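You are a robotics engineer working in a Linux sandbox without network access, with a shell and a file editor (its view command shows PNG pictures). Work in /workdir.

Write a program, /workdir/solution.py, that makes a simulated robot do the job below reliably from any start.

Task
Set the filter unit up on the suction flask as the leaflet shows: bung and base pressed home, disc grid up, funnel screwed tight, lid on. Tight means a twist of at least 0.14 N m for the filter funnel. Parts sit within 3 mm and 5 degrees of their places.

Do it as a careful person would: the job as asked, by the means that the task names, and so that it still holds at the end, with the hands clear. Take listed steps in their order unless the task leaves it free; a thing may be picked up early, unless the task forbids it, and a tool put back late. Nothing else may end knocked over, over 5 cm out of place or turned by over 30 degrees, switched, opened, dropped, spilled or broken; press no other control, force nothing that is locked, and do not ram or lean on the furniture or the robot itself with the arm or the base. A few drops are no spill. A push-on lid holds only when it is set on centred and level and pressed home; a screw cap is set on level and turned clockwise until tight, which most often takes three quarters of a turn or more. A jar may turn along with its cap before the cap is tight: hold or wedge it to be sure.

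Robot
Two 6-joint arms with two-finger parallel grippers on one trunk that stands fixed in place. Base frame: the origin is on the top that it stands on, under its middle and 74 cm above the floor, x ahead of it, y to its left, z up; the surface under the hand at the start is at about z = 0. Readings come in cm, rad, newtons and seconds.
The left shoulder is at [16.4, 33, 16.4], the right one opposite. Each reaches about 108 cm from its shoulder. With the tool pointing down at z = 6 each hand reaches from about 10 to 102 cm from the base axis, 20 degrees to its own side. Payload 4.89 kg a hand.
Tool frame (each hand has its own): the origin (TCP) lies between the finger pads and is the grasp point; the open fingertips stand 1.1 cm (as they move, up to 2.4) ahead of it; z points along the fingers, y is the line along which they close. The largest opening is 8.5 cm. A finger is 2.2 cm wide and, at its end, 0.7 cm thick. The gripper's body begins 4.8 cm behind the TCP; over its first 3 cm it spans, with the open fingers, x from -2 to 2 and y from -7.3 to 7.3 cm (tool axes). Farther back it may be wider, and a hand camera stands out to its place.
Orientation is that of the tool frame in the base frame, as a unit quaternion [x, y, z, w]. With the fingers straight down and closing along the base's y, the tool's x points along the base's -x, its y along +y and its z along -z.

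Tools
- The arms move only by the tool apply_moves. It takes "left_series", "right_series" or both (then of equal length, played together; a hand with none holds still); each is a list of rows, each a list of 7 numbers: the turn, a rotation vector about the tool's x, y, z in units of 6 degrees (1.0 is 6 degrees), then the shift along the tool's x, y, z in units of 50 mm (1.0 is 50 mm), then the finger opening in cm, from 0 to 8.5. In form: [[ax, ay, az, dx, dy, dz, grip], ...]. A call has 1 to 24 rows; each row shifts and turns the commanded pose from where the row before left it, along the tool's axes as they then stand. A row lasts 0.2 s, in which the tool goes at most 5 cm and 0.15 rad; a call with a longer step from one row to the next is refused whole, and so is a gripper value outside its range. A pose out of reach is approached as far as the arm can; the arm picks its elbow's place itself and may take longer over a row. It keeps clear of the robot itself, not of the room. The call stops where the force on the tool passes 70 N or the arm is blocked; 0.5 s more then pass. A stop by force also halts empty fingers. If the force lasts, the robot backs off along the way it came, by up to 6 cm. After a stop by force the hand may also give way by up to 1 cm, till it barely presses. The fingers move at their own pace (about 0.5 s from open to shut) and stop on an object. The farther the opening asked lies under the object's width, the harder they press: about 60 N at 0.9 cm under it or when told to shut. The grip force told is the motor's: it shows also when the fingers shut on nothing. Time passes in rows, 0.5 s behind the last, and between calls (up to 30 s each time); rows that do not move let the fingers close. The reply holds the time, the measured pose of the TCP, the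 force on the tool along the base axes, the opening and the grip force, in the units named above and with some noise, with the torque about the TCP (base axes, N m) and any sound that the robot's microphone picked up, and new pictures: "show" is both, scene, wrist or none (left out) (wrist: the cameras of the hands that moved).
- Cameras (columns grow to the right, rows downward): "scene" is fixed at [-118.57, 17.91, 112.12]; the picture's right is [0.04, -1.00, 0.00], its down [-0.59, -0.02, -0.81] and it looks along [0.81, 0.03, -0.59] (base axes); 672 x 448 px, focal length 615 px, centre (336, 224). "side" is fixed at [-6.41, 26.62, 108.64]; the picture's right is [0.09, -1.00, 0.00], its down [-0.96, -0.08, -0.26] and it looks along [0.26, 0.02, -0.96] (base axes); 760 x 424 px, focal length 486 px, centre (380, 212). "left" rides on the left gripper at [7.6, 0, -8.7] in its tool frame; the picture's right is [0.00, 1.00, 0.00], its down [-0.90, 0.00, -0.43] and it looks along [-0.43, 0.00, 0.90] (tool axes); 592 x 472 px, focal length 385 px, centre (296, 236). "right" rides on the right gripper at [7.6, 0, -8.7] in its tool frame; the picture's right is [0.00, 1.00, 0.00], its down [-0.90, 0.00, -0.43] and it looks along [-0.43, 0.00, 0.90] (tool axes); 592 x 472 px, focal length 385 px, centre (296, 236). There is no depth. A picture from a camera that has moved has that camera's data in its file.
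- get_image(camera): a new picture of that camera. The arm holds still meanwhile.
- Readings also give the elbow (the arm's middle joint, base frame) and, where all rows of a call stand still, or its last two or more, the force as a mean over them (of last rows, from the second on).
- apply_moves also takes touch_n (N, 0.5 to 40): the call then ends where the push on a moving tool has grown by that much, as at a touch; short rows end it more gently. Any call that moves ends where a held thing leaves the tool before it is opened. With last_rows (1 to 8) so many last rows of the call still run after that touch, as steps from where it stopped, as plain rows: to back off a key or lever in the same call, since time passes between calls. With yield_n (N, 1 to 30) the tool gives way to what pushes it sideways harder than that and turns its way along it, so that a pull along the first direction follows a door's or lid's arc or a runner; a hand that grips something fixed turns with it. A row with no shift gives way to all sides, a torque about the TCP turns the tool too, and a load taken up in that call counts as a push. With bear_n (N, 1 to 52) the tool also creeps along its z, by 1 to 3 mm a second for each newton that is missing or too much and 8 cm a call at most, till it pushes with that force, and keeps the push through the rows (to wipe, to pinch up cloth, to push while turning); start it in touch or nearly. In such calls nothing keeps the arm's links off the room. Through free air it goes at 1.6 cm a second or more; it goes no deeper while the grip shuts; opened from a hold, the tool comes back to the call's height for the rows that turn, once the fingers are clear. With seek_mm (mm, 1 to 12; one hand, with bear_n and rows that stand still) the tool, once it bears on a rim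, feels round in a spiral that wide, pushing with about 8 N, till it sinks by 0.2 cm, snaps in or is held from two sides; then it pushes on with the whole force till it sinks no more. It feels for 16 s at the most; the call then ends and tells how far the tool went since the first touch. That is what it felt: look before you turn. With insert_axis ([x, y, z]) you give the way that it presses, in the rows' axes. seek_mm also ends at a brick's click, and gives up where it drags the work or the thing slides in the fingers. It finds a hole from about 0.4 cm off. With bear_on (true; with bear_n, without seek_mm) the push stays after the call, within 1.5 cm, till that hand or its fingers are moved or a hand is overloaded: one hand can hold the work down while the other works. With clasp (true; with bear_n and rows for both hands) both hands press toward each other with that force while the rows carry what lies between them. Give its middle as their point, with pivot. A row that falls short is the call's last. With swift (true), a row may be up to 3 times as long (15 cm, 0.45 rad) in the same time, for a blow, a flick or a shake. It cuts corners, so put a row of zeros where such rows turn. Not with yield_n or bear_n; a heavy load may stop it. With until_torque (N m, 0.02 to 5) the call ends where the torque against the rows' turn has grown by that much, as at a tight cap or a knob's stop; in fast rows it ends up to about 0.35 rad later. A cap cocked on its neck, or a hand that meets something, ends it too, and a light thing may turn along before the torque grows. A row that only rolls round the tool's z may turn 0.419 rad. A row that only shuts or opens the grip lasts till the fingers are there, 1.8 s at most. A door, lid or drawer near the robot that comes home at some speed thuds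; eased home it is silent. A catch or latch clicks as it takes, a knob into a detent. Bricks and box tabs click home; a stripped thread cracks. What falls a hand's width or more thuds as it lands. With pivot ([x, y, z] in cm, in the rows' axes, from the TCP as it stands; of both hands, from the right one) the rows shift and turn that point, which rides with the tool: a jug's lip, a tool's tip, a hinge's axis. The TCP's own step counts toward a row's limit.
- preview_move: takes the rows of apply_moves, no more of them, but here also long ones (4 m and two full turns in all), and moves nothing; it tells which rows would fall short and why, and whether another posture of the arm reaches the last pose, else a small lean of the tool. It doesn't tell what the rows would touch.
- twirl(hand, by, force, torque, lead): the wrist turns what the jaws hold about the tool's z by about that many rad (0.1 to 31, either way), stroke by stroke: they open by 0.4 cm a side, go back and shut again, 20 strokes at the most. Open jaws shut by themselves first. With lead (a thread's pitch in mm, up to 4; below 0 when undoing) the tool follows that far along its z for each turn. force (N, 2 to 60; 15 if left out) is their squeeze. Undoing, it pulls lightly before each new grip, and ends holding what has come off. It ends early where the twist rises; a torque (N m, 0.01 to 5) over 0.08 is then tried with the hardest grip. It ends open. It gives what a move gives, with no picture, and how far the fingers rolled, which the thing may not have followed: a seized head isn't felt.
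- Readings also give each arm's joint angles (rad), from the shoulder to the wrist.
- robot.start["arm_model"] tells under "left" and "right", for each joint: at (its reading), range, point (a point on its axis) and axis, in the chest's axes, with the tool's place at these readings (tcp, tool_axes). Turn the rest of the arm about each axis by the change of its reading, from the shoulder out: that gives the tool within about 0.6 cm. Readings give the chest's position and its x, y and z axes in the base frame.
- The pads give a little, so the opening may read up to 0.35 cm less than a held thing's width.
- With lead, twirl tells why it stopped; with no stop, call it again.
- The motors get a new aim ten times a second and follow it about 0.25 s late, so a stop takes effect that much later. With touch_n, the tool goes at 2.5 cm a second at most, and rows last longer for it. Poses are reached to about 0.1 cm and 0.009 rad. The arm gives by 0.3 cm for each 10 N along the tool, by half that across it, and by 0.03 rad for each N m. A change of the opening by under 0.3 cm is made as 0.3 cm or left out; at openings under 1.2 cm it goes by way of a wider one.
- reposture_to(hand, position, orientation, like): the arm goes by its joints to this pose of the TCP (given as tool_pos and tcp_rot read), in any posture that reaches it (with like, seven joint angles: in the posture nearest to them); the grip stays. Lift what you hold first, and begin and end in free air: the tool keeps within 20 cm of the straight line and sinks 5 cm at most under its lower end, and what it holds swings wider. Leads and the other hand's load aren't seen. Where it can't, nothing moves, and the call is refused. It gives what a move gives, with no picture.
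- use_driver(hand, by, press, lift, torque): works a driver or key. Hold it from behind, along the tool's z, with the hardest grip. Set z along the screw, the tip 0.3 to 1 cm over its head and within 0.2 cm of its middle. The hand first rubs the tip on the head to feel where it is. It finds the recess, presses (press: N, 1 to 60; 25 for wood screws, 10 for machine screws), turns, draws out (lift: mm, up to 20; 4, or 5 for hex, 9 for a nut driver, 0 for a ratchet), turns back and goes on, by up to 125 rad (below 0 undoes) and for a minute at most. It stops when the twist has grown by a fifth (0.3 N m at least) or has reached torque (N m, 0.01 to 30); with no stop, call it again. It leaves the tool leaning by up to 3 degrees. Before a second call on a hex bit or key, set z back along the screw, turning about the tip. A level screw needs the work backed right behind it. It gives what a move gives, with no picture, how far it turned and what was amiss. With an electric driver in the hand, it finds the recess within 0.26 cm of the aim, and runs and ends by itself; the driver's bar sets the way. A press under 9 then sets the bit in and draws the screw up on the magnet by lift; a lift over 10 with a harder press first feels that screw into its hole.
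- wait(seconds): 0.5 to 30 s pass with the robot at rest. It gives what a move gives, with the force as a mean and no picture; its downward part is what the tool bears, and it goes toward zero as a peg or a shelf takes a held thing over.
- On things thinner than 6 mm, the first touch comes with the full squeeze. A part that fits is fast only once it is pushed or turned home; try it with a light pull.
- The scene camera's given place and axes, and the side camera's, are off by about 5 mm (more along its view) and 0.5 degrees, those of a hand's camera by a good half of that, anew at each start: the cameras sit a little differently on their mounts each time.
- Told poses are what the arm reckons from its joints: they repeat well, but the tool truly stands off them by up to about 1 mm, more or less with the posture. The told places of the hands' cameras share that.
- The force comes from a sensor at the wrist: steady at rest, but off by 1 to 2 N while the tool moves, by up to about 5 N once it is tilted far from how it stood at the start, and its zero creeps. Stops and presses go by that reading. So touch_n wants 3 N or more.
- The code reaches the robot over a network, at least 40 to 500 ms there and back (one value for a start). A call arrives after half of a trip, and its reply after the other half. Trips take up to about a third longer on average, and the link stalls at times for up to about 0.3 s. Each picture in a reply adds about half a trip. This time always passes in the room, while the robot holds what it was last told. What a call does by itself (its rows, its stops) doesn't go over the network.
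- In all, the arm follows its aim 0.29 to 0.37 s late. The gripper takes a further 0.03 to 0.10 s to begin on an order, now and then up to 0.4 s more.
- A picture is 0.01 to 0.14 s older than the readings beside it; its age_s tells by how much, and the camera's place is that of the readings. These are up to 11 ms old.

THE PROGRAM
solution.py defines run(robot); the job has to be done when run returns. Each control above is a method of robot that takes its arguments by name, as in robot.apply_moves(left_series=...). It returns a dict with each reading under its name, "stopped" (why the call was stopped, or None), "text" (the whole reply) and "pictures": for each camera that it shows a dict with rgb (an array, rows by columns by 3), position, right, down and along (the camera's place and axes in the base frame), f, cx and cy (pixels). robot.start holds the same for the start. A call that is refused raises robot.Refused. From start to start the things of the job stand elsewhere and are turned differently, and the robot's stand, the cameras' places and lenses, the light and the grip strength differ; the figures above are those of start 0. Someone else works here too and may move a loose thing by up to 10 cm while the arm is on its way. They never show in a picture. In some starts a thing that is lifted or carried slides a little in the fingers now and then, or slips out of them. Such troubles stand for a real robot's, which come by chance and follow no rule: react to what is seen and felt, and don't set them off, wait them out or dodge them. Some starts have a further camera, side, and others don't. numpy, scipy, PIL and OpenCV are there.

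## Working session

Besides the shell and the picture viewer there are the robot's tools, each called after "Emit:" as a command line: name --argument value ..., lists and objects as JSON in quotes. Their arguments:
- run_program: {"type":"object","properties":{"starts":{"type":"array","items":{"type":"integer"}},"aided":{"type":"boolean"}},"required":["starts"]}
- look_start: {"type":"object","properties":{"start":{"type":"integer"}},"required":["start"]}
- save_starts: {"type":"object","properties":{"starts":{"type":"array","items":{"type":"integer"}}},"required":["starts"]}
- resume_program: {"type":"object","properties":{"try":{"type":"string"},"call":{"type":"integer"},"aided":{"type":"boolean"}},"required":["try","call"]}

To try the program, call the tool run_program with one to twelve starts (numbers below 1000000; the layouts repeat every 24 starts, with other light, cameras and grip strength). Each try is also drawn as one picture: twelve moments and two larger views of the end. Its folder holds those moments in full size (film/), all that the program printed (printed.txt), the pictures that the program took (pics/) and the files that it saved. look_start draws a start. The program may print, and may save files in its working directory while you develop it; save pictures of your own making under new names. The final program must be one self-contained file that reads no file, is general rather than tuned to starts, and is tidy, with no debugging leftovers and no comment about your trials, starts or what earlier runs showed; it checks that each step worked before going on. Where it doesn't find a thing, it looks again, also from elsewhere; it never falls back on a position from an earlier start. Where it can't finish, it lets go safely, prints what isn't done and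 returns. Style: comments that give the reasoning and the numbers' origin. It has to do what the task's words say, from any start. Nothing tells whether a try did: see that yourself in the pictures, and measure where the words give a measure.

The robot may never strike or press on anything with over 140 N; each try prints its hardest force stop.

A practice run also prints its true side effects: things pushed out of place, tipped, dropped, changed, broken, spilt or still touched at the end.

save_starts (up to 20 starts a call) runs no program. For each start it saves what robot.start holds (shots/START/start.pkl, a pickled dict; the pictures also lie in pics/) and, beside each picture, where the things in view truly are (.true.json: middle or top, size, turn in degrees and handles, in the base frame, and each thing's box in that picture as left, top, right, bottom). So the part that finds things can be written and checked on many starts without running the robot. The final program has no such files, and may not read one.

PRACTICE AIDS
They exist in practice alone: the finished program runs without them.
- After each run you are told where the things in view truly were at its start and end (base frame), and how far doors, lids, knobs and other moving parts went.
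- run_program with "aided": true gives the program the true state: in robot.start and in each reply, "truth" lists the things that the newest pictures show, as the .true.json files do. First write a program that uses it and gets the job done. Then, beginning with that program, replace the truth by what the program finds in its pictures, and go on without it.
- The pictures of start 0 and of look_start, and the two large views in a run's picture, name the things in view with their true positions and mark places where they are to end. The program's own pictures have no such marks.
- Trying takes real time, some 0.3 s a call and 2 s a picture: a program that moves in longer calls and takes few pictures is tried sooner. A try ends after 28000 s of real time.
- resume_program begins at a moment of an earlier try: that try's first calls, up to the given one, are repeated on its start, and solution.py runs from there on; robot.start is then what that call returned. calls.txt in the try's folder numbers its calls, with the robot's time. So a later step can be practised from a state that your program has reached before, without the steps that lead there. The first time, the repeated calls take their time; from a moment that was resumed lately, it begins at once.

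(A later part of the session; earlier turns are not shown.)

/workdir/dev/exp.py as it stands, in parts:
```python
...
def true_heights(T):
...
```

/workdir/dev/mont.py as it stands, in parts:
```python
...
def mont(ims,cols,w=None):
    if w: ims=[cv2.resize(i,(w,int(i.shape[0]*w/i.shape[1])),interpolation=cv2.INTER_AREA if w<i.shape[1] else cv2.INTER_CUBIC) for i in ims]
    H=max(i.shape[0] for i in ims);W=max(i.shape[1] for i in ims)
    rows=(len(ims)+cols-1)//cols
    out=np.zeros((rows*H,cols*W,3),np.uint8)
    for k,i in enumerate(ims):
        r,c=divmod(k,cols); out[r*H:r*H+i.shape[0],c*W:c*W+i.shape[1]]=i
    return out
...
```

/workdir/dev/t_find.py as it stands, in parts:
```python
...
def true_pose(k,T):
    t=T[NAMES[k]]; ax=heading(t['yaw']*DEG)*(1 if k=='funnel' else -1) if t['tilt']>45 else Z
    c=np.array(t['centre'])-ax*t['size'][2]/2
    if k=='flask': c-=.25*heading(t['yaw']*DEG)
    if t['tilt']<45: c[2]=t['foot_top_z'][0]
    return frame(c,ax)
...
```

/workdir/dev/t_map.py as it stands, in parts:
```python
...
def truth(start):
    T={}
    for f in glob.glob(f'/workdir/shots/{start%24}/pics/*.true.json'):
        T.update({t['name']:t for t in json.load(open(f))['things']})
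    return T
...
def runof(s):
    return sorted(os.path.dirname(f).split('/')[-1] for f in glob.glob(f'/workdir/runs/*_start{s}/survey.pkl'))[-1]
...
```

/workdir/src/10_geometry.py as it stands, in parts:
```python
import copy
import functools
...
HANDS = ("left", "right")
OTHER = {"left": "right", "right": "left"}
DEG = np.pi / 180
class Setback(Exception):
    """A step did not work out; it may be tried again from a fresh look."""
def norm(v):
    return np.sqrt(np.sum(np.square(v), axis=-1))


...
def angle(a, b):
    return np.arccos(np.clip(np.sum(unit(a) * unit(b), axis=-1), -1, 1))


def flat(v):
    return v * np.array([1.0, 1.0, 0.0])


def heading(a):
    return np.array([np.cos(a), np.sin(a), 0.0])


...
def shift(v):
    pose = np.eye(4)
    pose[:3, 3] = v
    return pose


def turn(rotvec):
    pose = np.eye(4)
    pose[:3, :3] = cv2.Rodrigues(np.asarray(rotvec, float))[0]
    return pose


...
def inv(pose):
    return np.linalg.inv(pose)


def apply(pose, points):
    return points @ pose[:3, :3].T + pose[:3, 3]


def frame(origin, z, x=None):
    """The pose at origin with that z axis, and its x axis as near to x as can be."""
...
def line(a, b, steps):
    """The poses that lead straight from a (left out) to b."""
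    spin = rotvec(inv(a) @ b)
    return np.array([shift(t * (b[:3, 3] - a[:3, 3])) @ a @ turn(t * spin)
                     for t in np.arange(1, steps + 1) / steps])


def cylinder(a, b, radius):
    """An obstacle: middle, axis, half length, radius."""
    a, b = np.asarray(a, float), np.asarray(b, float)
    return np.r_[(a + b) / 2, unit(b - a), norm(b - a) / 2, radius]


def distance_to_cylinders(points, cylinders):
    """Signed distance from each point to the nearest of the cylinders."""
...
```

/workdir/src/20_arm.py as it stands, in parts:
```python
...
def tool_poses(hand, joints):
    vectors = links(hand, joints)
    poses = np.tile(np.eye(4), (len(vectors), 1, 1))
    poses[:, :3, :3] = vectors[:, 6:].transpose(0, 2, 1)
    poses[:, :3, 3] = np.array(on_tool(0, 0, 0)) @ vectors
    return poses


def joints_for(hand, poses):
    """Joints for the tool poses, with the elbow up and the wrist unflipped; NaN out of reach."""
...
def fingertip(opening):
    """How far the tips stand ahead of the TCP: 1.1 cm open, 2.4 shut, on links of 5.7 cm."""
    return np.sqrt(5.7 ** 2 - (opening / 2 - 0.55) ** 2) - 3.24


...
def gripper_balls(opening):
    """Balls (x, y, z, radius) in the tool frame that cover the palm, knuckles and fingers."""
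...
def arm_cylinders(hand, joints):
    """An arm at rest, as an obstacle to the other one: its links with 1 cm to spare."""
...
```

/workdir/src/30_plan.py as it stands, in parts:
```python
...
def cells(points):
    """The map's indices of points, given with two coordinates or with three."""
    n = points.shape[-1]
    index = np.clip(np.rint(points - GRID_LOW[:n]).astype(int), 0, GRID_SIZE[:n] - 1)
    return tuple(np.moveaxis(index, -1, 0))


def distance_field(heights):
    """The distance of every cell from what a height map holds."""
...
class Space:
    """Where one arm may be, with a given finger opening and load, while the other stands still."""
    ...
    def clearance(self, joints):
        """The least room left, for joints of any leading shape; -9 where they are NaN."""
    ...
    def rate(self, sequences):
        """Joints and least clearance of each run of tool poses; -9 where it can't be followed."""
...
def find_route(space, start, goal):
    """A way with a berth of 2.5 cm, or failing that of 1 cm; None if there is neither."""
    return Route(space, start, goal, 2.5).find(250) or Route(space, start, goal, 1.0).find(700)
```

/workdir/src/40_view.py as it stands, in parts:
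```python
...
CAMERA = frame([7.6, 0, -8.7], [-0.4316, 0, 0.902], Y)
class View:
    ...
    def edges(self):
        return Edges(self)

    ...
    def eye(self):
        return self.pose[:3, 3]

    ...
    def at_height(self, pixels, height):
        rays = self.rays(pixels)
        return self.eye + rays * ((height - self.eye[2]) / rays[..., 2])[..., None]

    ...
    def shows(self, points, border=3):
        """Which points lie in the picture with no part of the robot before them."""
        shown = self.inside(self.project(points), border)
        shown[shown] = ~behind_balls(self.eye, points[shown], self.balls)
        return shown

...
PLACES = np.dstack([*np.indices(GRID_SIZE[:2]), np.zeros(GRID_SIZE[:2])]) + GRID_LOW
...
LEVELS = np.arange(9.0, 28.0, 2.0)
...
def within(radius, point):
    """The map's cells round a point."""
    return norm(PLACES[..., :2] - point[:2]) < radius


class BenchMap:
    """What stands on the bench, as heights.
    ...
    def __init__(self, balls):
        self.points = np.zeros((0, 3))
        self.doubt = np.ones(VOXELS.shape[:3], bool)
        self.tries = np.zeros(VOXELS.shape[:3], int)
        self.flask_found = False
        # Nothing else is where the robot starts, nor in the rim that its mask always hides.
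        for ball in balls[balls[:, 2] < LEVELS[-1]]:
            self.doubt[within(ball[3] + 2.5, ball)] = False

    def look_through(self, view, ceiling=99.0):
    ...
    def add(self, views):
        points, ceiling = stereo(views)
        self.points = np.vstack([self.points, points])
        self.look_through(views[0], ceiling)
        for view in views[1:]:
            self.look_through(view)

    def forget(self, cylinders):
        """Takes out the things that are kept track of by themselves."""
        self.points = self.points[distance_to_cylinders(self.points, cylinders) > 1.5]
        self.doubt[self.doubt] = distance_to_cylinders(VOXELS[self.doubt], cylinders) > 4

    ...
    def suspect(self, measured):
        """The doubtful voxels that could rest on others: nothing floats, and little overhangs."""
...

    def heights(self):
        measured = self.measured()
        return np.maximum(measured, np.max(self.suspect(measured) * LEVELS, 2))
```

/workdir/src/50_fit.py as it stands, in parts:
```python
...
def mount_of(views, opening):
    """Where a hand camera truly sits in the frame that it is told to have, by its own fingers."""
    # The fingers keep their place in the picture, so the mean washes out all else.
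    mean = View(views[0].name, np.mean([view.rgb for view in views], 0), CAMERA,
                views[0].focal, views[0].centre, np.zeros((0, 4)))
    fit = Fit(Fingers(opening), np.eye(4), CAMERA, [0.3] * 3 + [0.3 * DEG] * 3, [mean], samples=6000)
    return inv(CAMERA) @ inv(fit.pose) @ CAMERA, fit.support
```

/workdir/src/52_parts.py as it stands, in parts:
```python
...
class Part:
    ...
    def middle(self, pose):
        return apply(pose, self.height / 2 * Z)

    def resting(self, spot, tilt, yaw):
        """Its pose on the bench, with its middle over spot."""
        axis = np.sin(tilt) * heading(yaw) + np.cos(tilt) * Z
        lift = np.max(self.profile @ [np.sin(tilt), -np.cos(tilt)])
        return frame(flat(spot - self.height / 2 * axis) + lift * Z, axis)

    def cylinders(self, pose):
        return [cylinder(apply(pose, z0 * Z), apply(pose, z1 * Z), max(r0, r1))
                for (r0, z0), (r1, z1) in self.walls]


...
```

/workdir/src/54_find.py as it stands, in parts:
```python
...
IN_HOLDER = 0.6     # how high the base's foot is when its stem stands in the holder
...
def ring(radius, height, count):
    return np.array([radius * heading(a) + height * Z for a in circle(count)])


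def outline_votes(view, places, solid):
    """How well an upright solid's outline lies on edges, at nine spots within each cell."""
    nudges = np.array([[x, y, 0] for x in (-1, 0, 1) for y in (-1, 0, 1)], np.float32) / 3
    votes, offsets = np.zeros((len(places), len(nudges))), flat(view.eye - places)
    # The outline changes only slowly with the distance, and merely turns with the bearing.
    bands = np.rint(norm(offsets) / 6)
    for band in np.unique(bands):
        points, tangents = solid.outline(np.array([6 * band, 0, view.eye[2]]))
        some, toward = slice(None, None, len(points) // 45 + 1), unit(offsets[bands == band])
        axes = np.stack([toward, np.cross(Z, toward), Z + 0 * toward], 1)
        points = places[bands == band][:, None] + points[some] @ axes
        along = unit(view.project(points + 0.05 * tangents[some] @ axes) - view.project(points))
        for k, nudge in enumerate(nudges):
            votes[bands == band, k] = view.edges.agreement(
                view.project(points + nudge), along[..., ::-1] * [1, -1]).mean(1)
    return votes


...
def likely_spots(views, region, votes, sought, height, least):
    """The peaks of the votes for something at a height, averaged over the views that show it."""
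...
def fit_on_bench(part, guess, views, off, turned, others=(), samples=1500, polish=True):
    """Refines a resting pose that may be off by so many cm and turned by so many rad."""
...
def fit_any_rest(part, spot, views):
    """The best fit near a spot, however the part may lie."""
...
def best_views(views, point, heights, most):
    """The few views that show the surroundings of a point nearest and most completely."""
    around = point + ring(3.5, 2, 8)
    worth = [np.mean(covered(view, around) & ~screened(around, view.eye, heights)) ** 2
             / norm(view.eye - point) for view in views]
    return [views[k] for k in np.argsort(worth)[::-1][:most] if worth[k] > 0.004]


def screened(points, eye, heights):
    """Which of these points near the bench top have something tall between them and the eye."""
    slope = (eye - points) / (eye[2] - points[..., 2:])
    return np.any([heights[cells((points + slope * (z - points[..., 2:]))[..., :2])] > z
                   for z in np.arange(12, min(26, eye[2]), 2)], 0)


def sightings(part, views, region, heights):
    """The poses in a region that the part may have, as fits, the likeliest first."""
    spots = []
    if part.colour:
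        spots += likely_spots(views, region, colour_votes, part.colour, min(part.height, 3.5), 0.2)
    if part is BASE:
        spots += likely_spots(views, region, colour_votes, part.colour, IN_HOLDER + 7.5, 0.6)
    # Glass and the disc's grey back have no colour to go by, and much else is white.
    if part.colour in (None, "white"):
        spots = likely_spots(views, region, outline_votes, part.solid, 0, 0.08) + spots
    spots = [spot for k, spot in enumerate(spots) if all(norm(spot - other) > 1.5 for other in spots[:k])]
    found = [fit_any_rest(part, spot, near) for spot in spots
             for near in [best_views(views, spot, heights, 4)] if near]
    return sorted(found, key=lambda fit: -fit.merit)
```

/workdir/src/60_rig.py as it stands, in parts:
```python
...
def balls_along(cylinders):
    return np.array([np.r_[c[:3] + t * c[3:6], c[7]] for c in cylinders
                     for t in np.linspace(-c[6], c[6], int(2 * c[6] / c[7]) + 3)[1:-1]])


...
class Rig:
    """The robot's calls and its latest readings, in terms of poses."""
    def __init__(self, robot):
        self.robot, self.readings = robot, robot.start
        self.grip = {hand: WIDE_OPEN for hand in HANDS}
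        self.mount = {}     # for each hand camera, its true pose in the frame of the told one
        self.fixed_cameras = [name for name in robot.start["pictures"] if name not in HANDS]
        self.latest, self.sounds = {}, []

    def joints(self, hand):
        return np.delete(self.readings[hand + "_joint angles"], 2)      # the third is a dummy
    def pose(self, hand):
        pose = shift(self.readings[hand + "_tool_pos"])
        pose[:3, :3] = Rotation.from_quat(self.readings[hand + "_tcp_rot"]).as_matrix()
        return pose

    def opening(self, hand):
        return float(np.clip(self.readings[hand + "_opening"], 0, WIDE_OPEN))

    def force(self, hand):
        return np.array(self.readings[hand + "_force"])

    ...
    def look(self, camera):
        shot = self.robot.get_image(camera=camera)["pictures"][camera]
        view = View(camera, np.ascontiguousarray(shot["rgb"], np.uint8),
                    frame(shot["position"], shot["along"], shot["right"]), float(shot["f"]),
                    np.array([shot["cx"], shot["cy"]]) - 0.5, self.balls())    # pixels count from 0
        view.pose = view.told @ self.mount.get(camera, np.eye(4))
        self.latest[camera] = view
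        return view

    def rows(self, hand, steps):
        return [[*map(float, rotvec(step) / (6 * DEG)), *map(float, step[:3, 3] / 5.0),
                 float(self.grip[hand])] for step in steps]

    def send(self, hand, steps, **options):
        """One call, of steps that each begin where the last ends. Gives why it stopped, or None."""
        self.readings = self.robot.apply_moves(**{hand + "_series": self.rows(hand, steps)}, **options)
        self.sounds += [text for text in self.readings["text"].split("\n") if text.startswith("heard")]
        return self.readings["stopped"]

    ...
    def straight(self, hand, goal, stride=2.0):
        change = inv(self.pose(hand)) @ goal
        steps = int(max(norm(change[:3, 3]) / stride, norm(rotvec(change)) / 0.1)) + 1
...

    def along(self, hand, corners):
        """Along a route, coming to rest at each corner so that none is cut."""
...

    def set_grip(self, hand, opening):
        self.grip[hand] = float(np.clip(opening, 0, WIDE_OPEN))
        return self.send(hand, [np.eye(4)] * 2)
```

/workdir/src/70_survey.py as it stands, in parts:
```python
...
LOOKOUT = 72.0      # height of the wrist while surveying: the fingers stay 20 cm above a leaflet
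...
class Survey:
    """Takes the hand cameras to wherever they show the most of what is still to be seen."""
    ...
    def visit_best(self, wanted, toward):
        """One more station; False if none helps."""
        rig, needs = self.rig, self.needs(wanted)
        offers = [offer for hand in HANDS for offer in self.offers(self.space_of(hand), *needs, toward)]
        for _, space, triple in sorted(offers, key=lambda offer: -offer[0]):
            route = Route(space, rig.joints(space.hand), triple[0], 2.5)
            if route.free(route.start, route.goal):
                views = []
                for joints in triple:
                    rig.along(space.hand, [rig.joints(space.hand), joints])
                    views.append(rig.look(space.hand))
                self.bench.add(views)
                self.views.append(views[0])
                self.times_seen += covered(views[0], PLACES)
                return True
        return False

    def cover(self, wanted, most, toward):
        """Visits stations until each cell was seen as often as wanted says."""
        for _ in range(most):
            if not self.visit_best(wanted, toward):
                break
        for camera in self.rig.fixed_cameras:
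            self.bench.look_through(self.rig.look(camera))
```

```bash
cd /workdir; python3 - <<'E'
p='src/54_find.py'; s=open(p).read()
s=s.replace("np.array([6 * band, 0, view.eye[2]])","np.array([6 * band, 0, view.eye[2] - places[0, 2]])")
a=s.index('def sightings')
s=s[:a]+'''def sightings(part, views, region, heights, standing=None):
    """The poses in a region that the part may have, as fits, the likeliest first.

    standing is the height of its foot, where it is known to stand upright.
    """
    spots = []
    # Glass and the disc's grey back have no colour to go by, and much else is white.
    if standing is not None or part.colour in (None, "white"):
        spots += likely_spots(views, region, outline_votes, part.solid, standing or 0.0, 0.08)
    if standing is None and part.colour:
        spots += likely_spots(views, region, colour_votes, part.colour, min(part.height, 3.5), 0.2)
    if standing is None and part is BASE:
        spots += likely_spots(views, region, colour_votes, part.colour, IN_HOLDER + 7.5, 0.6)
    found = []
    for k, spot in enumerate(spots):
        near = best_views(views, spot + (standing or 0.0) * Z, heights, 4)
        if near and all(norm(spot - earlier) > 1.5 for earlier in spots[:k]):
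            found.append(fit_any_rest(part, spot, near) if standing is None
                         else fit_on_bench(part, shift(spot + standing * Z), near, 0.5, 0))
    return sorted(found, key=lambda fit: -fit.merit)
'''
open(p,'w').write(s)

p='src/40_view.py'; s=open(p).read()
s=s.replace('''        self.flask_found = False
''','''        self.flask_found = False
        self.heights = self.field = None
''')
s=s.replace('''    def heights(self):
        measured = self.measured()
        return np.maximum(measured, np.max(self.suspect(measured) * LEVELS, 2))
''','''    def update(self):
        measured = self.measured()
        self.heights = np.maximum(measured, np.max(self.suspect(measured) * LEVELS, 2))
        self.field = distance_field(self.heights)
''')
open(p,'w').write(s)

p='src/60_rig.py'; s=open(p).read()
s=s.replace('''        self.latest, self.sounds = {}, []
''','''        self.latest, self.sounds = {}, []
        self.open_handed = {hand: [] for hand in HANDS}     # views that show the fingers wide open
''')
s=s.replace('''        self.latest[camera] = view
        return view
''','''        self.latest[camera] = view
        if camera in HANDS and self.opening(camera) > WIDE_OPEN - 0.1:
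            self.open_handed[camera] = self.open_handed[camera][-30:] + [copy.copy(view)]
        return view

    def calibrate(self, hand):
        self.mount[hand] = mount_of(self.open_handed[hand], WIDE_OPEN)[0]
''')
s=s.replace('''    def set_grip(self''','''    def feel(self, hand, way, stride, force):
        """Goes the way (base axes) until the push has grown by force. Tells whether it did."""
        count = int(norm(way) / stride) + 1
        step = shift(way @ self.pose(hand)[:3, :3] / count)
        for done in range(0, count, 24):
            if self.send(hand, [step] * min(24, count - done), touch_n=force):
                return True
        return False

    def set_grip(self''')
open(p,'w').write(s)

p='src/70_survey.py'; s=open(p).read()
s=s.replace('''                self.bench.add(views)
''','''                self.bench.add(views)
                self.bench.update()
''')
s=s.replace('''            self.bench.look_through(self.rig.look(camera))
''','''            self.bench.look_through(self.rig.look(camera))
        self.bench.update()
        for hand in HANDS:
            self.rig.calibrate(hand)
        for view in self.views:
            view.pose = view.told @ self.rig.mount[view.name]
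''')
open(p,'w').write(s)
E
cat > src/56_holds.py <<'E'
# ---------------------------------------------------------------------------
# Where each part goes, and the ways to hold it.
# ---------------------------------------------------------------------------

# The part that takes it, and the heights of its foot over the bench: where it meets that part's
# rim, under which it has surely gone in, where it rests unpressed, and where it is home.
Seat = collections.namedtuple("Seat", "carrier rim entered loose home")
SEATS = {BUNG: Seat(FLASK, 11.0, 10.65, 10.2, 9.7),
         BASE: Seat(BUNG, 12.4, 11.5, 8.1, 7.6),
         DISC: Seat(BASE, 15.8, 15.6, 15.4, 15.4),
         FUNNEL: Seat(BASE, 15.8, 15.5, 15.2, 14.75),
         LID: Seat(FUNNEL, 22.55, 22.25, 22.0, 22.0)}
PLAY = 1.8      # by how much the fingers open wider than what they go round


class Hold:
    """A way to hold a part, the same from every side of its axis.

    The pads meet it at height, where it has that width, depth behind their
    tips. lean is the angle between the fingers and the part's downward axis,
    positive with the camera toward its foot. Where the part is low, a leaning
    pad meets it aside from its middle, so that its corner stays off the bench.
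    cost tells how unhandy the hold is for setting the part on; None if unfit.
    """

    def __init__(self, width, height, depth=0.0, aside=0.0, lean=0.0, cost=None):
        self.width, self.cost = width, cost
        self.contact = np.array([aside * np.sign(round(np.sin(2 * lean), 3)), 0, fingertip(width) - depth])
        # The tool in the part's frame.
        self.tool = shift(height * Z) @ turn(lean * Y) @ frame(np.zeros(3), -Z, X) @ shift(-self.contact)

    def suits(self, part):
        """Whether the part stays off the palm, the knuckles and the camera."""
        balls = np.vstack([gripper_balls(self.width), CAMERA_BALLS])
        balls = balls[balls[:, 3] > 2]
        gaps = distance_to_cylinders(apply(self.tool, balls[:, :3]), part.cylinders(np.eye(4)))
        return np.all(gaps > balls[:, 3] + 0.3)


def holds_of(part):
    for degrees in range(-165, 181, 15):
        lean, steep = degrees * DEG, abs(degrees)
        # A long part's foot is seen best from a camera that leans toward it.
        long_cost = abs(degrees - 35) / 30 if steep <= 90 else None
        if part is BUNG:
            yield Hold(4.2, 2.05, 0.8, 0.3, lean, steep / 25 if steep <= 45 else None)
        if part is BASE:
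            yield Hold(5.5, 6.4, 1.3, 0.0, lean, long_cost)
        if part is DISC:
            # The tips end 0.4 cm over its foot, which is as deep as it sinks into the base.
            yield Hold(4.1, 0.7 if steep <= 90 else 0.2, 0.3, 0.7, lean, 0 if steep == 0 else None)
        if part is FUNNEL:
            yield Hold(5.35, 6.0, 1.3, 0.0, lean, long_cost)
            yield Hold(5.76, 1.0, 1.2, 0.0, lean)
        if part is LID and steep <= 45:
            yield Hold(1.6, 2.1, 0.8, 0.5, lean, steep / 20)
        if part is LID and steep > 45:
            yield Hold(5.7, 0.8, 0.6, 0.4, lean)


HOLDS = {part: [hold for hold in holds_of(part) if hold.suits(part)] for part in SEATS}
E
cat > src/80_place.py <<'E'
# ---------------------------------------------------------------------------
# What is known of the workplace, and getting about in it.
# ---------------------------------------------------------------------------

# The merit from which a fit counts as the part. Glass and amber plastic show few of their edges.
CONVINCING = {FLASK: 0.2, BUNG: 0.45, BASE: 0.42, DISC: 0.6, FUNNEL: 0.4, LID: 0.55}


class Workplace:
    def __init__(self, robot):
        self.rig = Rig(robot)
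        self.bench = BenchMap(self.rig.balls())
        self.poses = {}         # of the parts that rest somewhere, as far as they are known
        self.last_seen = {}     # for each part, a point near which to look for it
        self.stack = [FLASK]    # what has been put together
        self.load = {}          # for a hand that holds something: the part and the hold
        self.on_the_top = [np.zeros(3), *map(shoulder_of, HANDS)]   # places where there is bench

    # Moving about

    def obstacles(self, without=None):
        found = [c for part, pose in self.poses.items() if part is not without for c in part.cylinders(pose)]
        if FLASK in self.poses:
            # The flask may turn, so its barb may point any way.
            barb = apply(self.poses[FLASK], BARB_HEIGHT * Z)
            found.append(cylinder(barb - 0.5 * Z, barb + 0.5 * Z, BARB_REACH))
        return found

    def space(self, hand):
        load = ()
        if hand in self.load:
            part, hold = self.load[hand]
            load = balls_along(part.cylinders(inv(hold.tool)))
        return Space(hand, self.rig.joints(OTHER[hand]), self.obstacles(), self.bench.field,
                     self.rig.opening(hand), load)

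    def travel(self, hand, goals):
        """Goes to the first of a few postures to which there is a way, and tells which."""
        for k, goal in enumerate(itertools.islice(goals, 4)):
            corners = find_route(self.space(hand), self.rig.joints(hand), goal)
            if corners:
                self.rig.along(hand, corners)
                return k
        raise Setback(f"the {hand} arm has no free way")

    def parking(self, hand, points):
        """An upright posture, turned as far from some points as the shoulder is free to turn."""
        now = self.rig.joints(hand)
        space = Space(hand, upright(-1.0), self.obstacles(), self.bench.field, WIDE_OPEN)
        options = [upright(now[0], now[5])]
        least = min(0.5, space.clearance(options[0]))
        for step in (-0.1, 0.1):
            turned = (upright(pan, now[5]) for pan in np.arange(now[0] + step, 25 * step, step))
            options += itertools.takewhile(lambda joints: space.clearance(joints) >= least, turned)
        above = np.vstack([flat(point) + np.outer([5, 20, 40, 60], Z) for point in points])
        return max(options, key=lambda joints: np.minimum(distance_to_cylinders(
            above, arm_cylinders(hand, joints)), 30).mean() - 2 * abs(joints[0] - now[0]))

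    def park(self, hand, points):
        goal = self.parking(hand, points)
        if norm(goal - self.rig.joints(hand)) > 0.05:
            self.travel(hand, [goal])

    # Looking

    def viewpoints(self, hand, point, distance, near, earlier):
        """Postures that show a point, unlike the earlier views; those closest to near first."""
        attitudes = [frame(point, np.sin(lean) * heading(bearing) - np.cos(lean) * Z, heading(bearing + roll))
                     for bearing in circle(12) for lean in (0.2, 0.55, 0.9) for roll in circle(4)]
        attitudes.append(tool_poses(hand, near)[0] @ CAMERA)
        attitudes[-1][:3, 3] = point
        # The point is to lie a little above the picture's middle, away from the fingers.
        cameras = np.array(attitudes) @ shift(distance * np.array([0, 0.15, -1]))
        joints, room = self.space(hand).rate((cameras @ inv(CAMERA))[:, None])
        around, trial = point + ring(3, 0, 8), copy.copy(self.rig.latest[hand])
        for k in sorted(np.flatnonzero(room > 0.2), key=lambda k: norm((joints[k, 0] - near) * LEVER)):
            trial.pose, trial.balls = cameras[k], self.rig.balls(**{hand: joints[k, 0]})
            if (np.all(trial.shows(around) & ~screened(around, trial.eye, self.bench.heights))
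                    and all(angle(view.eye - point, trial.eye - point) > 0.5 for view in earlier)):
                yield joints[k, 0]

    def look_at(self, hand, point, distance, near=None, earlier=()):
        near = self.rig.joints(hand) if near is None else near
        self.travel(hand, self.viewpoints(hand, point, distance, near, earlier))
        return self.rig.look(hand)

    def others(self, part, view):
        """What may hide a part in a view."""
        found = [(other.solid, pose) for other, pose in self.poses.items() if other not in (part, FLASK)]
        if view.name in self.load:
            held, hold = self.load[view.name]
            found.append((held.solid, view.tool @ inv(hold.tool)))
        return found

    def note(self, part, pose):
        """Records a part's pose. What has been put together moves as one."""
        self.poses[part], self.last_seen[part] = pose, part.middle(pose)
        for other in self.stack if part in self.stack else ():
            if other is not part:
                self.poses[other] = shift(flat(pose[:3, 3]) + home_height(other) * Z)

    def lose(self, part):
        for lost in self.stack if part in self.stack else [part]:
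            self.poses.pop(lost, None)

    def ground(self, point, radius):
        """The cells near a point on which a part could lie: not those under a leaflet."""
        return within(radius, point) & (ndimage.grey_erosion(self.bench.measured(), 3) < 13)

    def spot(self, part, views, radius):
        """Looks for a part in the views, round where it was last seen. Tells whether it shows."""
        centre = self.last_seen[part]
        standing = home_height(part) if part in self.stack else None
        fits = sightings(part, views, self.ground(centre, radius), self.bench.measured(), standing)
        taken = [other.middle(pose) for other, pose in self.poses.items()
                 if other is not part and other not in self.stack]
        fits = [fit for fit in fits if fit.merit > CONVINCING[part]
                and all(norm(part.middle(fit.pose) - middle) > 3 for middle in taken)]
        if fits:
            # Other kits on the bench have things that look much the same, but farther off.
            best = max(fits, key=lambda fit: fit.merit - 0.003 * norm(part.middle(fit.pose) - centre))
            self.note(part, best.pose)
            self.bench.flask_found = FLASK in self.poses
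            self.bench.forget(self.obstacles())
            self.bench.update()
        return bool(fits)

    def look_round(self):
        """Maps the bench and finds the parts."""
        rig = self.rig
        for hand in HANDS:
            # The one way that is sure to be free, before anything has been seen, is straight up.
            for goal in line(rig.pose(hand), shift((LOOKOUT - TOOL_LINK - rig.pose(hand)[2, 3]) * Z)
                             @ rig.pose(hand), 2):
                rig.straight(hand, goal, 4.0)
                self.bench.look_through(rig.look(hand))
        for camera in rig.fixed_cameras:
            self.bench.look_through(rig.look(camera))
        self.bench.update()
        scene = rig.latest["scene"]
        focus = scene.at_height(scene.centre, 8.0)      # this camera is aimed at the job
        self.last_seen = dict.fromkeys(PARTS, focus)
        wanted = 1.0 * within(40, focus) + within(60, focus)
        survey = Survey(rig, self.bench, self.space)
        # Once the flask is found, the arms may move more freely and see the rest.
        for stops in (6, 8):
            survey.cover(wanted, stops, focus)
            self.spot(FLASK, survey.views, 75)
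        for part in SEATS:
            self.spot(part, survey.views, 75)
        self.on_the_top += [pose[:3, 3] for pose in self.poses.values()]

    def search(self, part):
        """Looks for a part from new places, farther and farther round where it was last seen."""
        centre = self.last_seen[part]
        survey = Survey(self.rig, self.bench, self.space)
        for radius, times, stops in ((22, 2, 3), (45, 3, 7), (100, 3, 14)):
            survey.cover(times * 1.0 * within(radius, centre), stops, centre)
            if self.spot(part, survey.views, radius + 5):
                return
        raise Setback(f"the {part.name} is nowhere to be seen")

    def confirm(self, part, views, off=0.4):
        """Refines the pose of a resting part. Tells whether it still is about where it was."""
        fit = fit_on_bench(part, self.poses[part], views, off, 0.15 * off, self.others(part, views[-1]))
        if fit.merit > 0.8 * CONVINCING[part]:
            self.note(part, fit.pose)
            return True
        return False


def upright(pan, roll=0.0):
    """A posture that takes up little room: the arm nearly straight up, the hand hanging down."""
    return np.array([pan, 0.0, 0.7, 0.7, np.pi / 2, roll])


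def home_height(part):
    return SEATS[part].home if part in SEATS else 0.0
E
cat > src/84_grasp.py <<'E'
# ---------------------------------------------------------------------------
# Choosing the hand and the hold, and where to change them if need be.
# ---------------------------------------------------------------------------

STAND_OFF = 6.0     # from here the hand goes straight in, with the part in the middle of its picture
HOVER = 3.0         # and from this height a part is let straight down
# tool is the tool's pose in the part's frame, joints the posture from which it goes in.
Way = collections.namedtuple("Way", "cost hand hold tool joints")


class Planner:
    """The ways to take one part and to set it somewhere, as things stand now."""

    def __init__(self, place, part, failures):
        self.place, self.part, self.failures = place, part, failures
        self.seat = shift(flat(place.poses[SEATS[part].carrier][:3, 3]) + SEATS[part].loose * Z)
        self.work = [self.seat[:3, 3], place.last_seen[part]]
        self.parked = {hand: place.parking(hand, self.work) for hand in HANDS}

    def space(self, hand, width):
        shut = gripper_balls(width)     # the tips move forward as the fingers close
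        return Space(hand, self.parked[OTHER[hand]], self.place.obstacles(self.part), self.place.bench.field,
                     min(width + PLAY, WIDE_OPEN), shut[shut[:, 3] < 0.5])

    def ways(self, hand, hold, pose, rise, setting, sides=24):
        """The sides from which a hold can be taken at a pose, or given up there; the best first.

        The empty hand moves along its fingers, the loaded one straight up or down by rise.
        """
        grasps = np.array([turn(side * Z) for side in circle(sides)]) @ hold.tool
        tools = pose @ grasps
        # The fingers point no higher than level, and close along a line that is roughly level.
        usable = (tools[:, 2, 2] < 0.05) & (np.abs(tools[:, 2, 1]) < 0.6)
        grasps, tools = grasps[usable], tools[usable]
        if not len(tools):
            return []
        runs = np.stack([tools @ shift(-STAND_OFF * Z), tools @ shift(-STAND_OFF / 2 * Z), tools,
                         shift(rise / 2 * Z) @ tools, shift(rise * Z) @ tools], 1)
        space = self.space(hand, hold.width)
        joints, least = space.rate(runs[:, ::-1] if setting else runs)
        found = []
        for grasp, tool, run in zip(grasps[least > 0], tools[least > 0], joints[least > 0]):
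            cramped = np.mean(np.clip(2.5 - space.clearance(run), 0, None) ** 2) / 2
            # The last joint needs some way left for corrections.
            cramped += 3 * max(0.0, np.abs(run[:, 5]).max() - 2.7)
            far = norm((run[0] - self.place.rig.joints(hand)) * LEVER) / 150
            failed = sum(norm((tool - other).ravel() * POSE_WEIGHTS) < 1 for other in self.failures)
            found.append(Way(cramped + far + 4 * abs(tool[2, 1]) + 4 * failed, hand, hold, grasp, run[0]))
        return sorted(found, key=cost_of)

    def takings(self, hand, hold, pose, sides=24):
        # An upright base has its stem in a hole.
        return self.ways(hand, hold, pose, lift_of(self.part, pose), False, sides)

    def seatings(self, hand, hold):
        seat = SEATS[self.part]
        # Fingertips may come down on the seat's rim, so the last bit is left to the sense of touch.
        return self.ways(hand, hold, shift(0.4 * Z) @ self.seat, seat.rim - seat.loose + HOVER - 0.4, True)

    @functools.cached_property
    def direct(self):
        """For each hand and hold that can set the part on its seat, the cost of that."""
        return {(hand, hold): hold.cost + ways[0].cost for hand in HANDS for hold in HOLDS[self.part]
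                if hold.cost is not None for ways in [self.seatings(hand, hold)] if ways}

    def free_spots(self):
        """A few places with room all round, between things that are known to stand on the bench."""
        place = self.place
        corners = np.array([cells(point[:2])[::-1] for point in place.on_the_top], np.int32)
        top = cv2.fillConvexPoly(np.zeros(GRID_SIZE[:2], np.uint8), cv2.convexHull(corners), 1)
        room = np.min([place.bench.field[:, :, 1], place.bench.field[:, :, 12] - 5,
                       distance_to_cylinders(PLACES + Z, place.obstacles(self.part)),
                       distance_to_cylinders(PLACES + Z, MAST + COLUMN["left"] + COLUMN["right"]) - 12], 0)
        room = top * np.minimum(room, 14) - 0.02 * norm(PLACES - self.work[1])
        for _ in range(6):
            if room.max() > 5:
                spot = PLACES.reshape(-1, 3)[np.argmax(room)]
                room[within(14, spot)] = 0
                yield spot

    def layings(self):
        """Pairs of a pose in which to let the part go, and the pose in which it then rests."""
        part = self.part
        # From 60 degrees a flat part falls onto its foot: a way to turn it over.
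        tilts = {BUNG: [(0, 0), (90, 90)], BASE: [(90, 90)], DISC: [(0, 0), (60, 0)],
                 FUNNEL: [(0, 0), (91, 91)], LID: [(0, 0), (60, 0)]}[part]
        for spot, (released, rest) in itertools.product(self.free_spots(), tilts):
            for yaw in circle(8 if released else 1):
                yield part.resting(spot, released * DEG, yaw), part.resting(spot, rest * DEG, yaw)

    @functools.cached_property
    def detours(self):
        """What each hand and hold costs, with up to three changes of grip; and where to change."""
        @functools.cache
        def reachable(pose):
            return {(hand, hold): ways[0].cost for hand in HANDS for hold in HOLDS[self.part]
                    for ways in [self.takings(hand, hold, np.reshape(pose, (4, 4)), 8)] if ways}

        costs, layings = dict(self.direct), list(self.layings())
        for _ in range(3):
            onward = [min((cost + costs.get(key, np.inf) for key, cost in reachable(tuple(rest.flat)).items()),
                          default=np.inf) for _, rest in layings]
            for rest_cost, (released, _) in zip(onward, layings):
                for key, cost in reachable(tuple(released.flat)).items():
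                    costs[key] = min(costs.get(key, np.inf), REGRASP + cost + rest_cost)
        return costs, [(cost, *laying) for cost, laying in zip(onward, layings) if cost < np.inf]

    def grasps(self):
        """The ways to take the part from which it can reach its seat; the best first."""
        takings = [way for hand in HANDS for hold in HOLDS[self.part]
                   for way in self.takings(hand, hold, self.place.poses[self.part])]

        def rated(costs):
            ways = [way._replace(cost=way.cost + costs.get((way.hand, way.hold), np.inf)) for way in takings]
            return sorted((way for way in ways if way.cost < np.inf), key=cost_of)

        ways = rated(self.direct)
        if takings and (not ways or ways[0].cost > REGRASP + 4):
            ways = rated(self.detours[0])
        return ways


REGRASP = 8.0       # the cost of a change of grip; an unhandy hold or a tight corner costs 1 to 3
POSE_WEIGHTS = np.tile([1.5, 1.5, 1.5, 0.3], 4)     # poses are alike within 25 degrees or 3 cm


def cost_of(way):
    return way.cost


def lift_of(part, pose):
    """How far to lift a part straight up. An upright base has its stem in a hole."""
    return 7.0 if part is BASE and pose[2, 2] > 0.9 else HOVER
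E
sed -i 's/^import copy/import collections\nimport copy/; /least_squares/d' src/10_geometry.py
cat > dev/t_plan.py <<'E'
from t_find import *
def fake(s):
    T=truth(s); st=pickle.load(open(f'/workdir/shots/{s}/start.pkl','rb'))
    class R: start=dict(st)
    pl=Workplace(R)
    try:
        S=load(runof(s)); pl.bench=S['bench']
        for h in HANDS: R.start[h+'_joint angles']=np.insert(S['js'][-1][h],2,0); pl.rig.latest[h]=[v for v in S['views'] if v.name==h][-1]
        rec=True
    except IndexError: rec=False
    for p in PARTS: pl.note(p,true_pose(p.name,T))
    pl.on_the_top+=[P[:3,3] for P in pl.poses.values()]
    if rec: pl.bench.forget(pl.obstacles()); pl.bench.update()
    else: pl.bench.heights=true_heights(T); pl.bench.field=distance_field(pl.bench.heights)
    return pl
def lean(h): return np.arctan2(-h.tool[0,2],-h.tool[2,2])/DEG
def one(s):
    pl=fake(s); o=f'{s:2d}'; t=time.time()
    for p in SEATS:
        P=Planner(pl,p,[]); W=P.grasps()
        o+=f' |{p.name[:2]} '+(f'{W[0].hand[0]} {lean(W[0].hold):4.0f} {W[0].cost:4.1f}{" " if (W[0].hand,W[0].hold) in P.direct else "*"}' if W else f' NONE {len(P.direct):2d}    ')
        pl.note(p,shift(flat(P.seat[:3,3])+SEATS[p].home*Z)); 
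        if p in(BUNG,BASE,FUNNEL):
            hd=Hold(5.4,7.8,3.) if p is FUNNEL else Hold(1.,p.height)
            P=Planner(pl,p,[]); o+=' %2d/%2d'%tuple(len(P.ways(h,hd,pl.poses[p],3,False)) for h in HANDS)
        pl.stack.append(p)
    return o+' %.0fs'%(time.time()-t)
if __name__=='__main__':
    from multiprocessing import Pool
    cv2.setNumThreads(1)
    for p in SEATS: print(p.name,[int(round(lean(h))) for h in HOLDS[p]])
    for o in Pool(2).imap(one,eval(sys.argv[1])): print(o)
E
cd dev; python3 --version; OMP_NUM_THREADS=1 python3 t_plan.py "range(24)"
```

```text
Python 3.13.15
bung [-165, -150, -135, -120, -105, -90, -75, -60, -45, -30, -15, 0, 15, 30, 45, 60, 75, 90, 105, 120, 135, 150, 165, 180]
base [-150, -135, -120, -105, -90, -75, -60, -45, -30, -15, 0, 15, 30, 45, 60, 75, 90, 105, 120, 135, 150]
disc [-165, -150, -135, -120, -105, -90, -75, -60, -45, -30, -15, 0, 15, 30, 45, 60, 75, 90, 105, 120, 135, 150, 165, 180]
funnel [-165, -150, -135, -120, -120, -105, -105, -90, -90, -75, -75, -60, -60, -45, -45, -30, -15, 0, 15, 30, 45, 45, 60, 60, 75, 75, 90, 90, 105, 105, 120, 120, 135, 150, 165, 180]
lid [-165, -150, -135, -120, -105, -90, -75, -60, -45, -30, -15, 0, 15, 30, 45, 60, 75, 90, 105, 120, 135, 150, 165, 180]
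 0 |bu l   -0  1.8  23/ 0 |ba l   60  2.4  23/ 0 |di  NONE  1     |fu l   75  3.3  23/ 0 |li  NONE  9     2s
 1 |bu l   -0  3.4  23/ 0 |ba l  -90  7.7  23/ 0 |di  NONE  1     |fu l   45  2.1  23/ 0 |li l   -0  2.3  2s
 2 |bu r   -0  2.0   0/23 |ba r   60  3.1   0/23 |di r   -0  2.4  |fu r   45  3.4   0/23 |li r   -0  1.7  2s
 3 |bu r   -0  1.9   0/23 |ba r   60  2.8   0/23 |di r   45 12.2* |fu r   90  5.0   0/23 |li r  -15  2.6  6s
 4 |bu l   -0  1.5  23/ 0 |ba l   45  2.2  23/ 0 |di l   -0  2.6  |fu l   45  1.4  23/ 0 |li l   -0  1.5  2s
 5 |bu r  -45  4.1   0/23 |ba r  -90  6.9   0/23 |di  NONE  1     |fu l   60  2.8   0/23 |li l  -45 12.1* 10s
 6 |bu l   -0  1.9  23/ 0 |ba l   45  3.7  23/ 0 |di r  -30 13.8* |fu l   90  4.7  23/ 0 |li l   -0  2.4  6s
 7 |bu l   -0  2.5  23/23 |ba  NONE 22     23/23 |di  NONE  2     |fu r   75 12.0*  0/23 |li  NONE 13     8s
 8 |bu r  -30  3.0   0/ 0 |ba r   75  3.3   0/ 5 |di r  -60 12.5* |fu  NONE 12      0/ 9 |li  NONE  7     3s
 9 |bu r   -0  2.0   0/23 |ba r   60  2.5   0/23 |di r   -0  2.6  |fu r   75  3.8   0/23 |li r  -30  3.7  2s
10 |bu l   15  1.8  23/23 |ba l   60  3.1  23/23 |di l  -30 11.4* |fu l   90  4.6  23/23 |li r   -0  1.7  4s
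11 |bu l   45  4.3   0/23 |ba r   30  1.8   0/23 |di  NONE  1     |fu l   75  3.4   0/23 |li l   -0 13.2* 9s
12 |bu r   -0  1.7   0/23 |ba  NONE 20      0/23 |di r   -0  4.4  |fu r  -45  6.2   0/23 |li r  -15  2.3  2s
13 |bu r   -0  1.7   0/23 |ba l   75  5.6   0/23 |di l  -45 11.9* |fu l  135 11.4*  0/23 |li r   -0  1.8  11s
14 |bu l   -0  2.6  23/ 0 |ba l   45  2.0  23/ 0 |di l   -0  3.1  |fu l   45  2.8  23/ 0 |li l   -0  1.7  2s
15 |bu r   -0  1.7  23/23 |ba l   60  2.3  23/23 |di  NONE  2     |fu r   90  6.0  23/23 |li l   -0  1.3  2s
16 |bu l   -0  1.8  23/ 0 |ba l  -90  6.9  23/ 0 |di l   -0  2.5  |fu l   45  1.2  23/ 0 |li  NONE  7     2s
17 |bu r  -15  3.8   0/23 |ba r   60  3.9   0/23 |di  NONE  1     |fu r  105 12.6*  0/23 |li  NONE  7     5s
18 |bu r  -15  4.3   0/23 |ba r   60  2.5   0/23 |di r   -0  2.9  |fu r   30  2.3   0/23 |li r  -15  3.3  2s
19 |bu l   45  4.3   0/23 |ba l  105 12.7*  0/23 |di  NONE  1     |fu l   75  3.6   0/23 |li  NONE  7     5s
20 |bu l   -0  1.4  23/ 0 |ba l -105 11.1* 23/ 0 |di l   -0  2.3  |fu l  -90  5.3  23/ 0 |li l   -0  1.6  5s
21 |bu r   -0  1.5   0/23 |ba r   45  4.1   0/23 |di r  -15 12.3* |fu r   45  1.9   0/23 |li  NONE 11     4s
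22 |bu r  -15  2.1   0/23 |ba r   60  2.4   0/23 |di r  -45 12.9* |fu r   60  2.4   0/23 |li r  -15  2.5  5s
23 |bu r   -0  1.0  23/23 |ba r   60  1.8  23/23 |di r   -0  1.6  |fu r   45  1.6  23/23 |li r   -0  0.9  2s
```

```bash
cd /workdir/dev; cat > t_p2.py <<'E'
from t_plan import *
ims=[]
for s in eval(sys.argv[1]):
    pl=fake(s); P=Planner(pl,DISC,[])
    print(s,{h:(round(pl.rig.joints(h)[0],2),round(P.parked[h][0],2)) for h in HANDS})
    im=hm(pl.bench.heights,truth(s)); cv2.putText(im,str(s),(160,110),0,.8,(0,0,0)); ims.append(im[80:450,130:620])
cv2.imwrite('../v/map.png',mont(ims,3))
E
OMP_NUM_THREADS=1 python3 t_p2.py "[0,1,6,7,15,16,17,19,21]"
```

```text
0 {'left': (np.float64(1.38), np.float64(1.58)), 'right': (np.float64(0.71), np.float64(-1.49))}
1 {'left': (np.float64(-0.94), np.float64(1.36)), 'right': (np.float64(0.72), np.float64(0.42))}
6 {'left': (np.float64(0.52), np.float64(0.52)), 'right': (np.float64(-0.54), np.float64(-1.24))}
7 {'left': (np.float64(-0.11), np.float64(-0.11)), 'right': (np.float64(-0.46), np.float64(0.04))}
15 {'left': (np.float64(1.13), np.float64(1.33)), 'right': (np.float64(0.6), np.float64(0.5))}
16 {'left': (np.float64(0.04), np.float64(1.24)), 'right': (np.float64(-0.01), np.float64(-0.01))}
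17 {'left': (np.float64(0.66), np.float64(0.16)), 'right': (np.float64(1.36), np.float64(1.46))}
19 {'left': (np.float64(-0.14), np.float64(-0.14)), 'right': (np.float64(-0.4), np.float64(-0.9))}
21 {'left': (np.float64(0.74), np.float64(0.74)), 'right': (np.float64(0.81), np.float64(1.51))}
```

View /workdir/v/map.png

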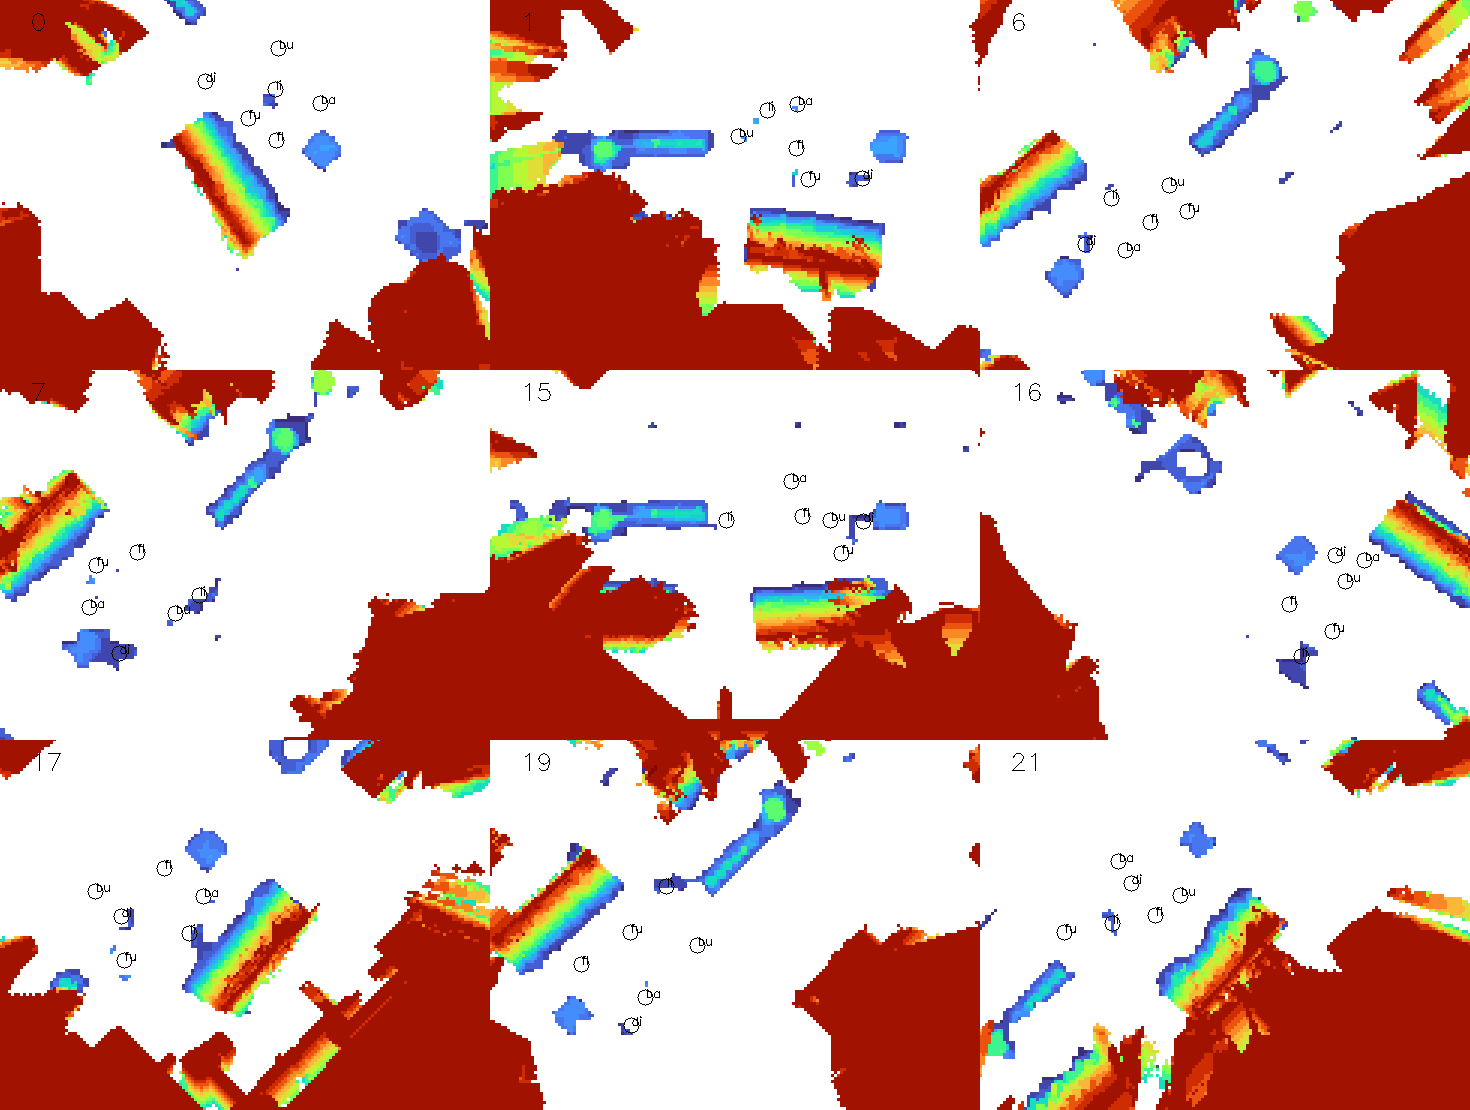

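```bash
cd /workdir/dev; cat > t_p3.py <<'E'
from t_plan import *
for s,h in [(6,'right'),(11,'left'),(8,'right'),(14,'right'),(20,'right'),(3,'left')]:
    pl=fake(s); P=Planner(pl,DISC,[]); sp=P.space(h,4.1)
    T=frame(P.seat[:3,3]+3*Z,-Z,-X); q=joints_for(h,T); c,g=sp.gaps(q[None]); k=g[0].argmin()
    print(s,h,T[:3,3],q,k,FIRST_OF_UPPER_ARM,FIRST_OF_WRIST,len(ARM_BALLS),c[0,k],g[0,k],sp.field[cells(c[0,k])],distance_to_cylinders(c[0,k][None],sp.obstacles))
E
OMP_NUM_THREADS=1 python3 t_p3.py
```

```text
6 right [ 57.16 -35.74  18.4 ] [-0.14  0.1   1.9   1.99  1.57 -0.14] 10 12 34 46 [  4.87 -23.05  16.76] 1.0139998092651368 5.0 [19.38]
11 left [ 72.7 -42.7  18.4] [nan nan nan nan nan nan] 0 12 34 46 [nan nan nan] nan 0.0 [nan]
8 right [ 14.08 -17.11  18.4 ] [ 0.72 -0.66  2.42  1.76  1.57  0.72] 78 12 34 46 [  9.08 -17.11  29.9 ] 8.662787958980573 24.166092 [18.48]
14 right [38.79 30.59 18.4 ] [0.98 0.77 0.91 1.68 1.57 0.98] 9 12 34 46 [-11.55 -34.75  16.34] -2.986000011920929 1.0 [30.84]
20 right [42.99 32.81 18.4 ] [0.95 0.9  0.68 1.58 1.57 0.95] 6 12 34 46 [ -7.75 -29.25  13.43] -3.986000011920929 0.0 [24.86]
3 left [ 52.38 -20.87  18.4 ] [0.76 0.72 0.99 1.71 1.57 0.76] 3 12 34 46 [-3.67 31.88 16.4 ] 0.11024961471557582 7.81025 [27.31]/workdir/src/30_plan.py:12: RuntimeWarning: invalid value encountered in cast
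  index = np.clip(np.rint(points - GRID_LOW[:n]).astype(int), 0, GRID_SIZE[:n] - 1)
```

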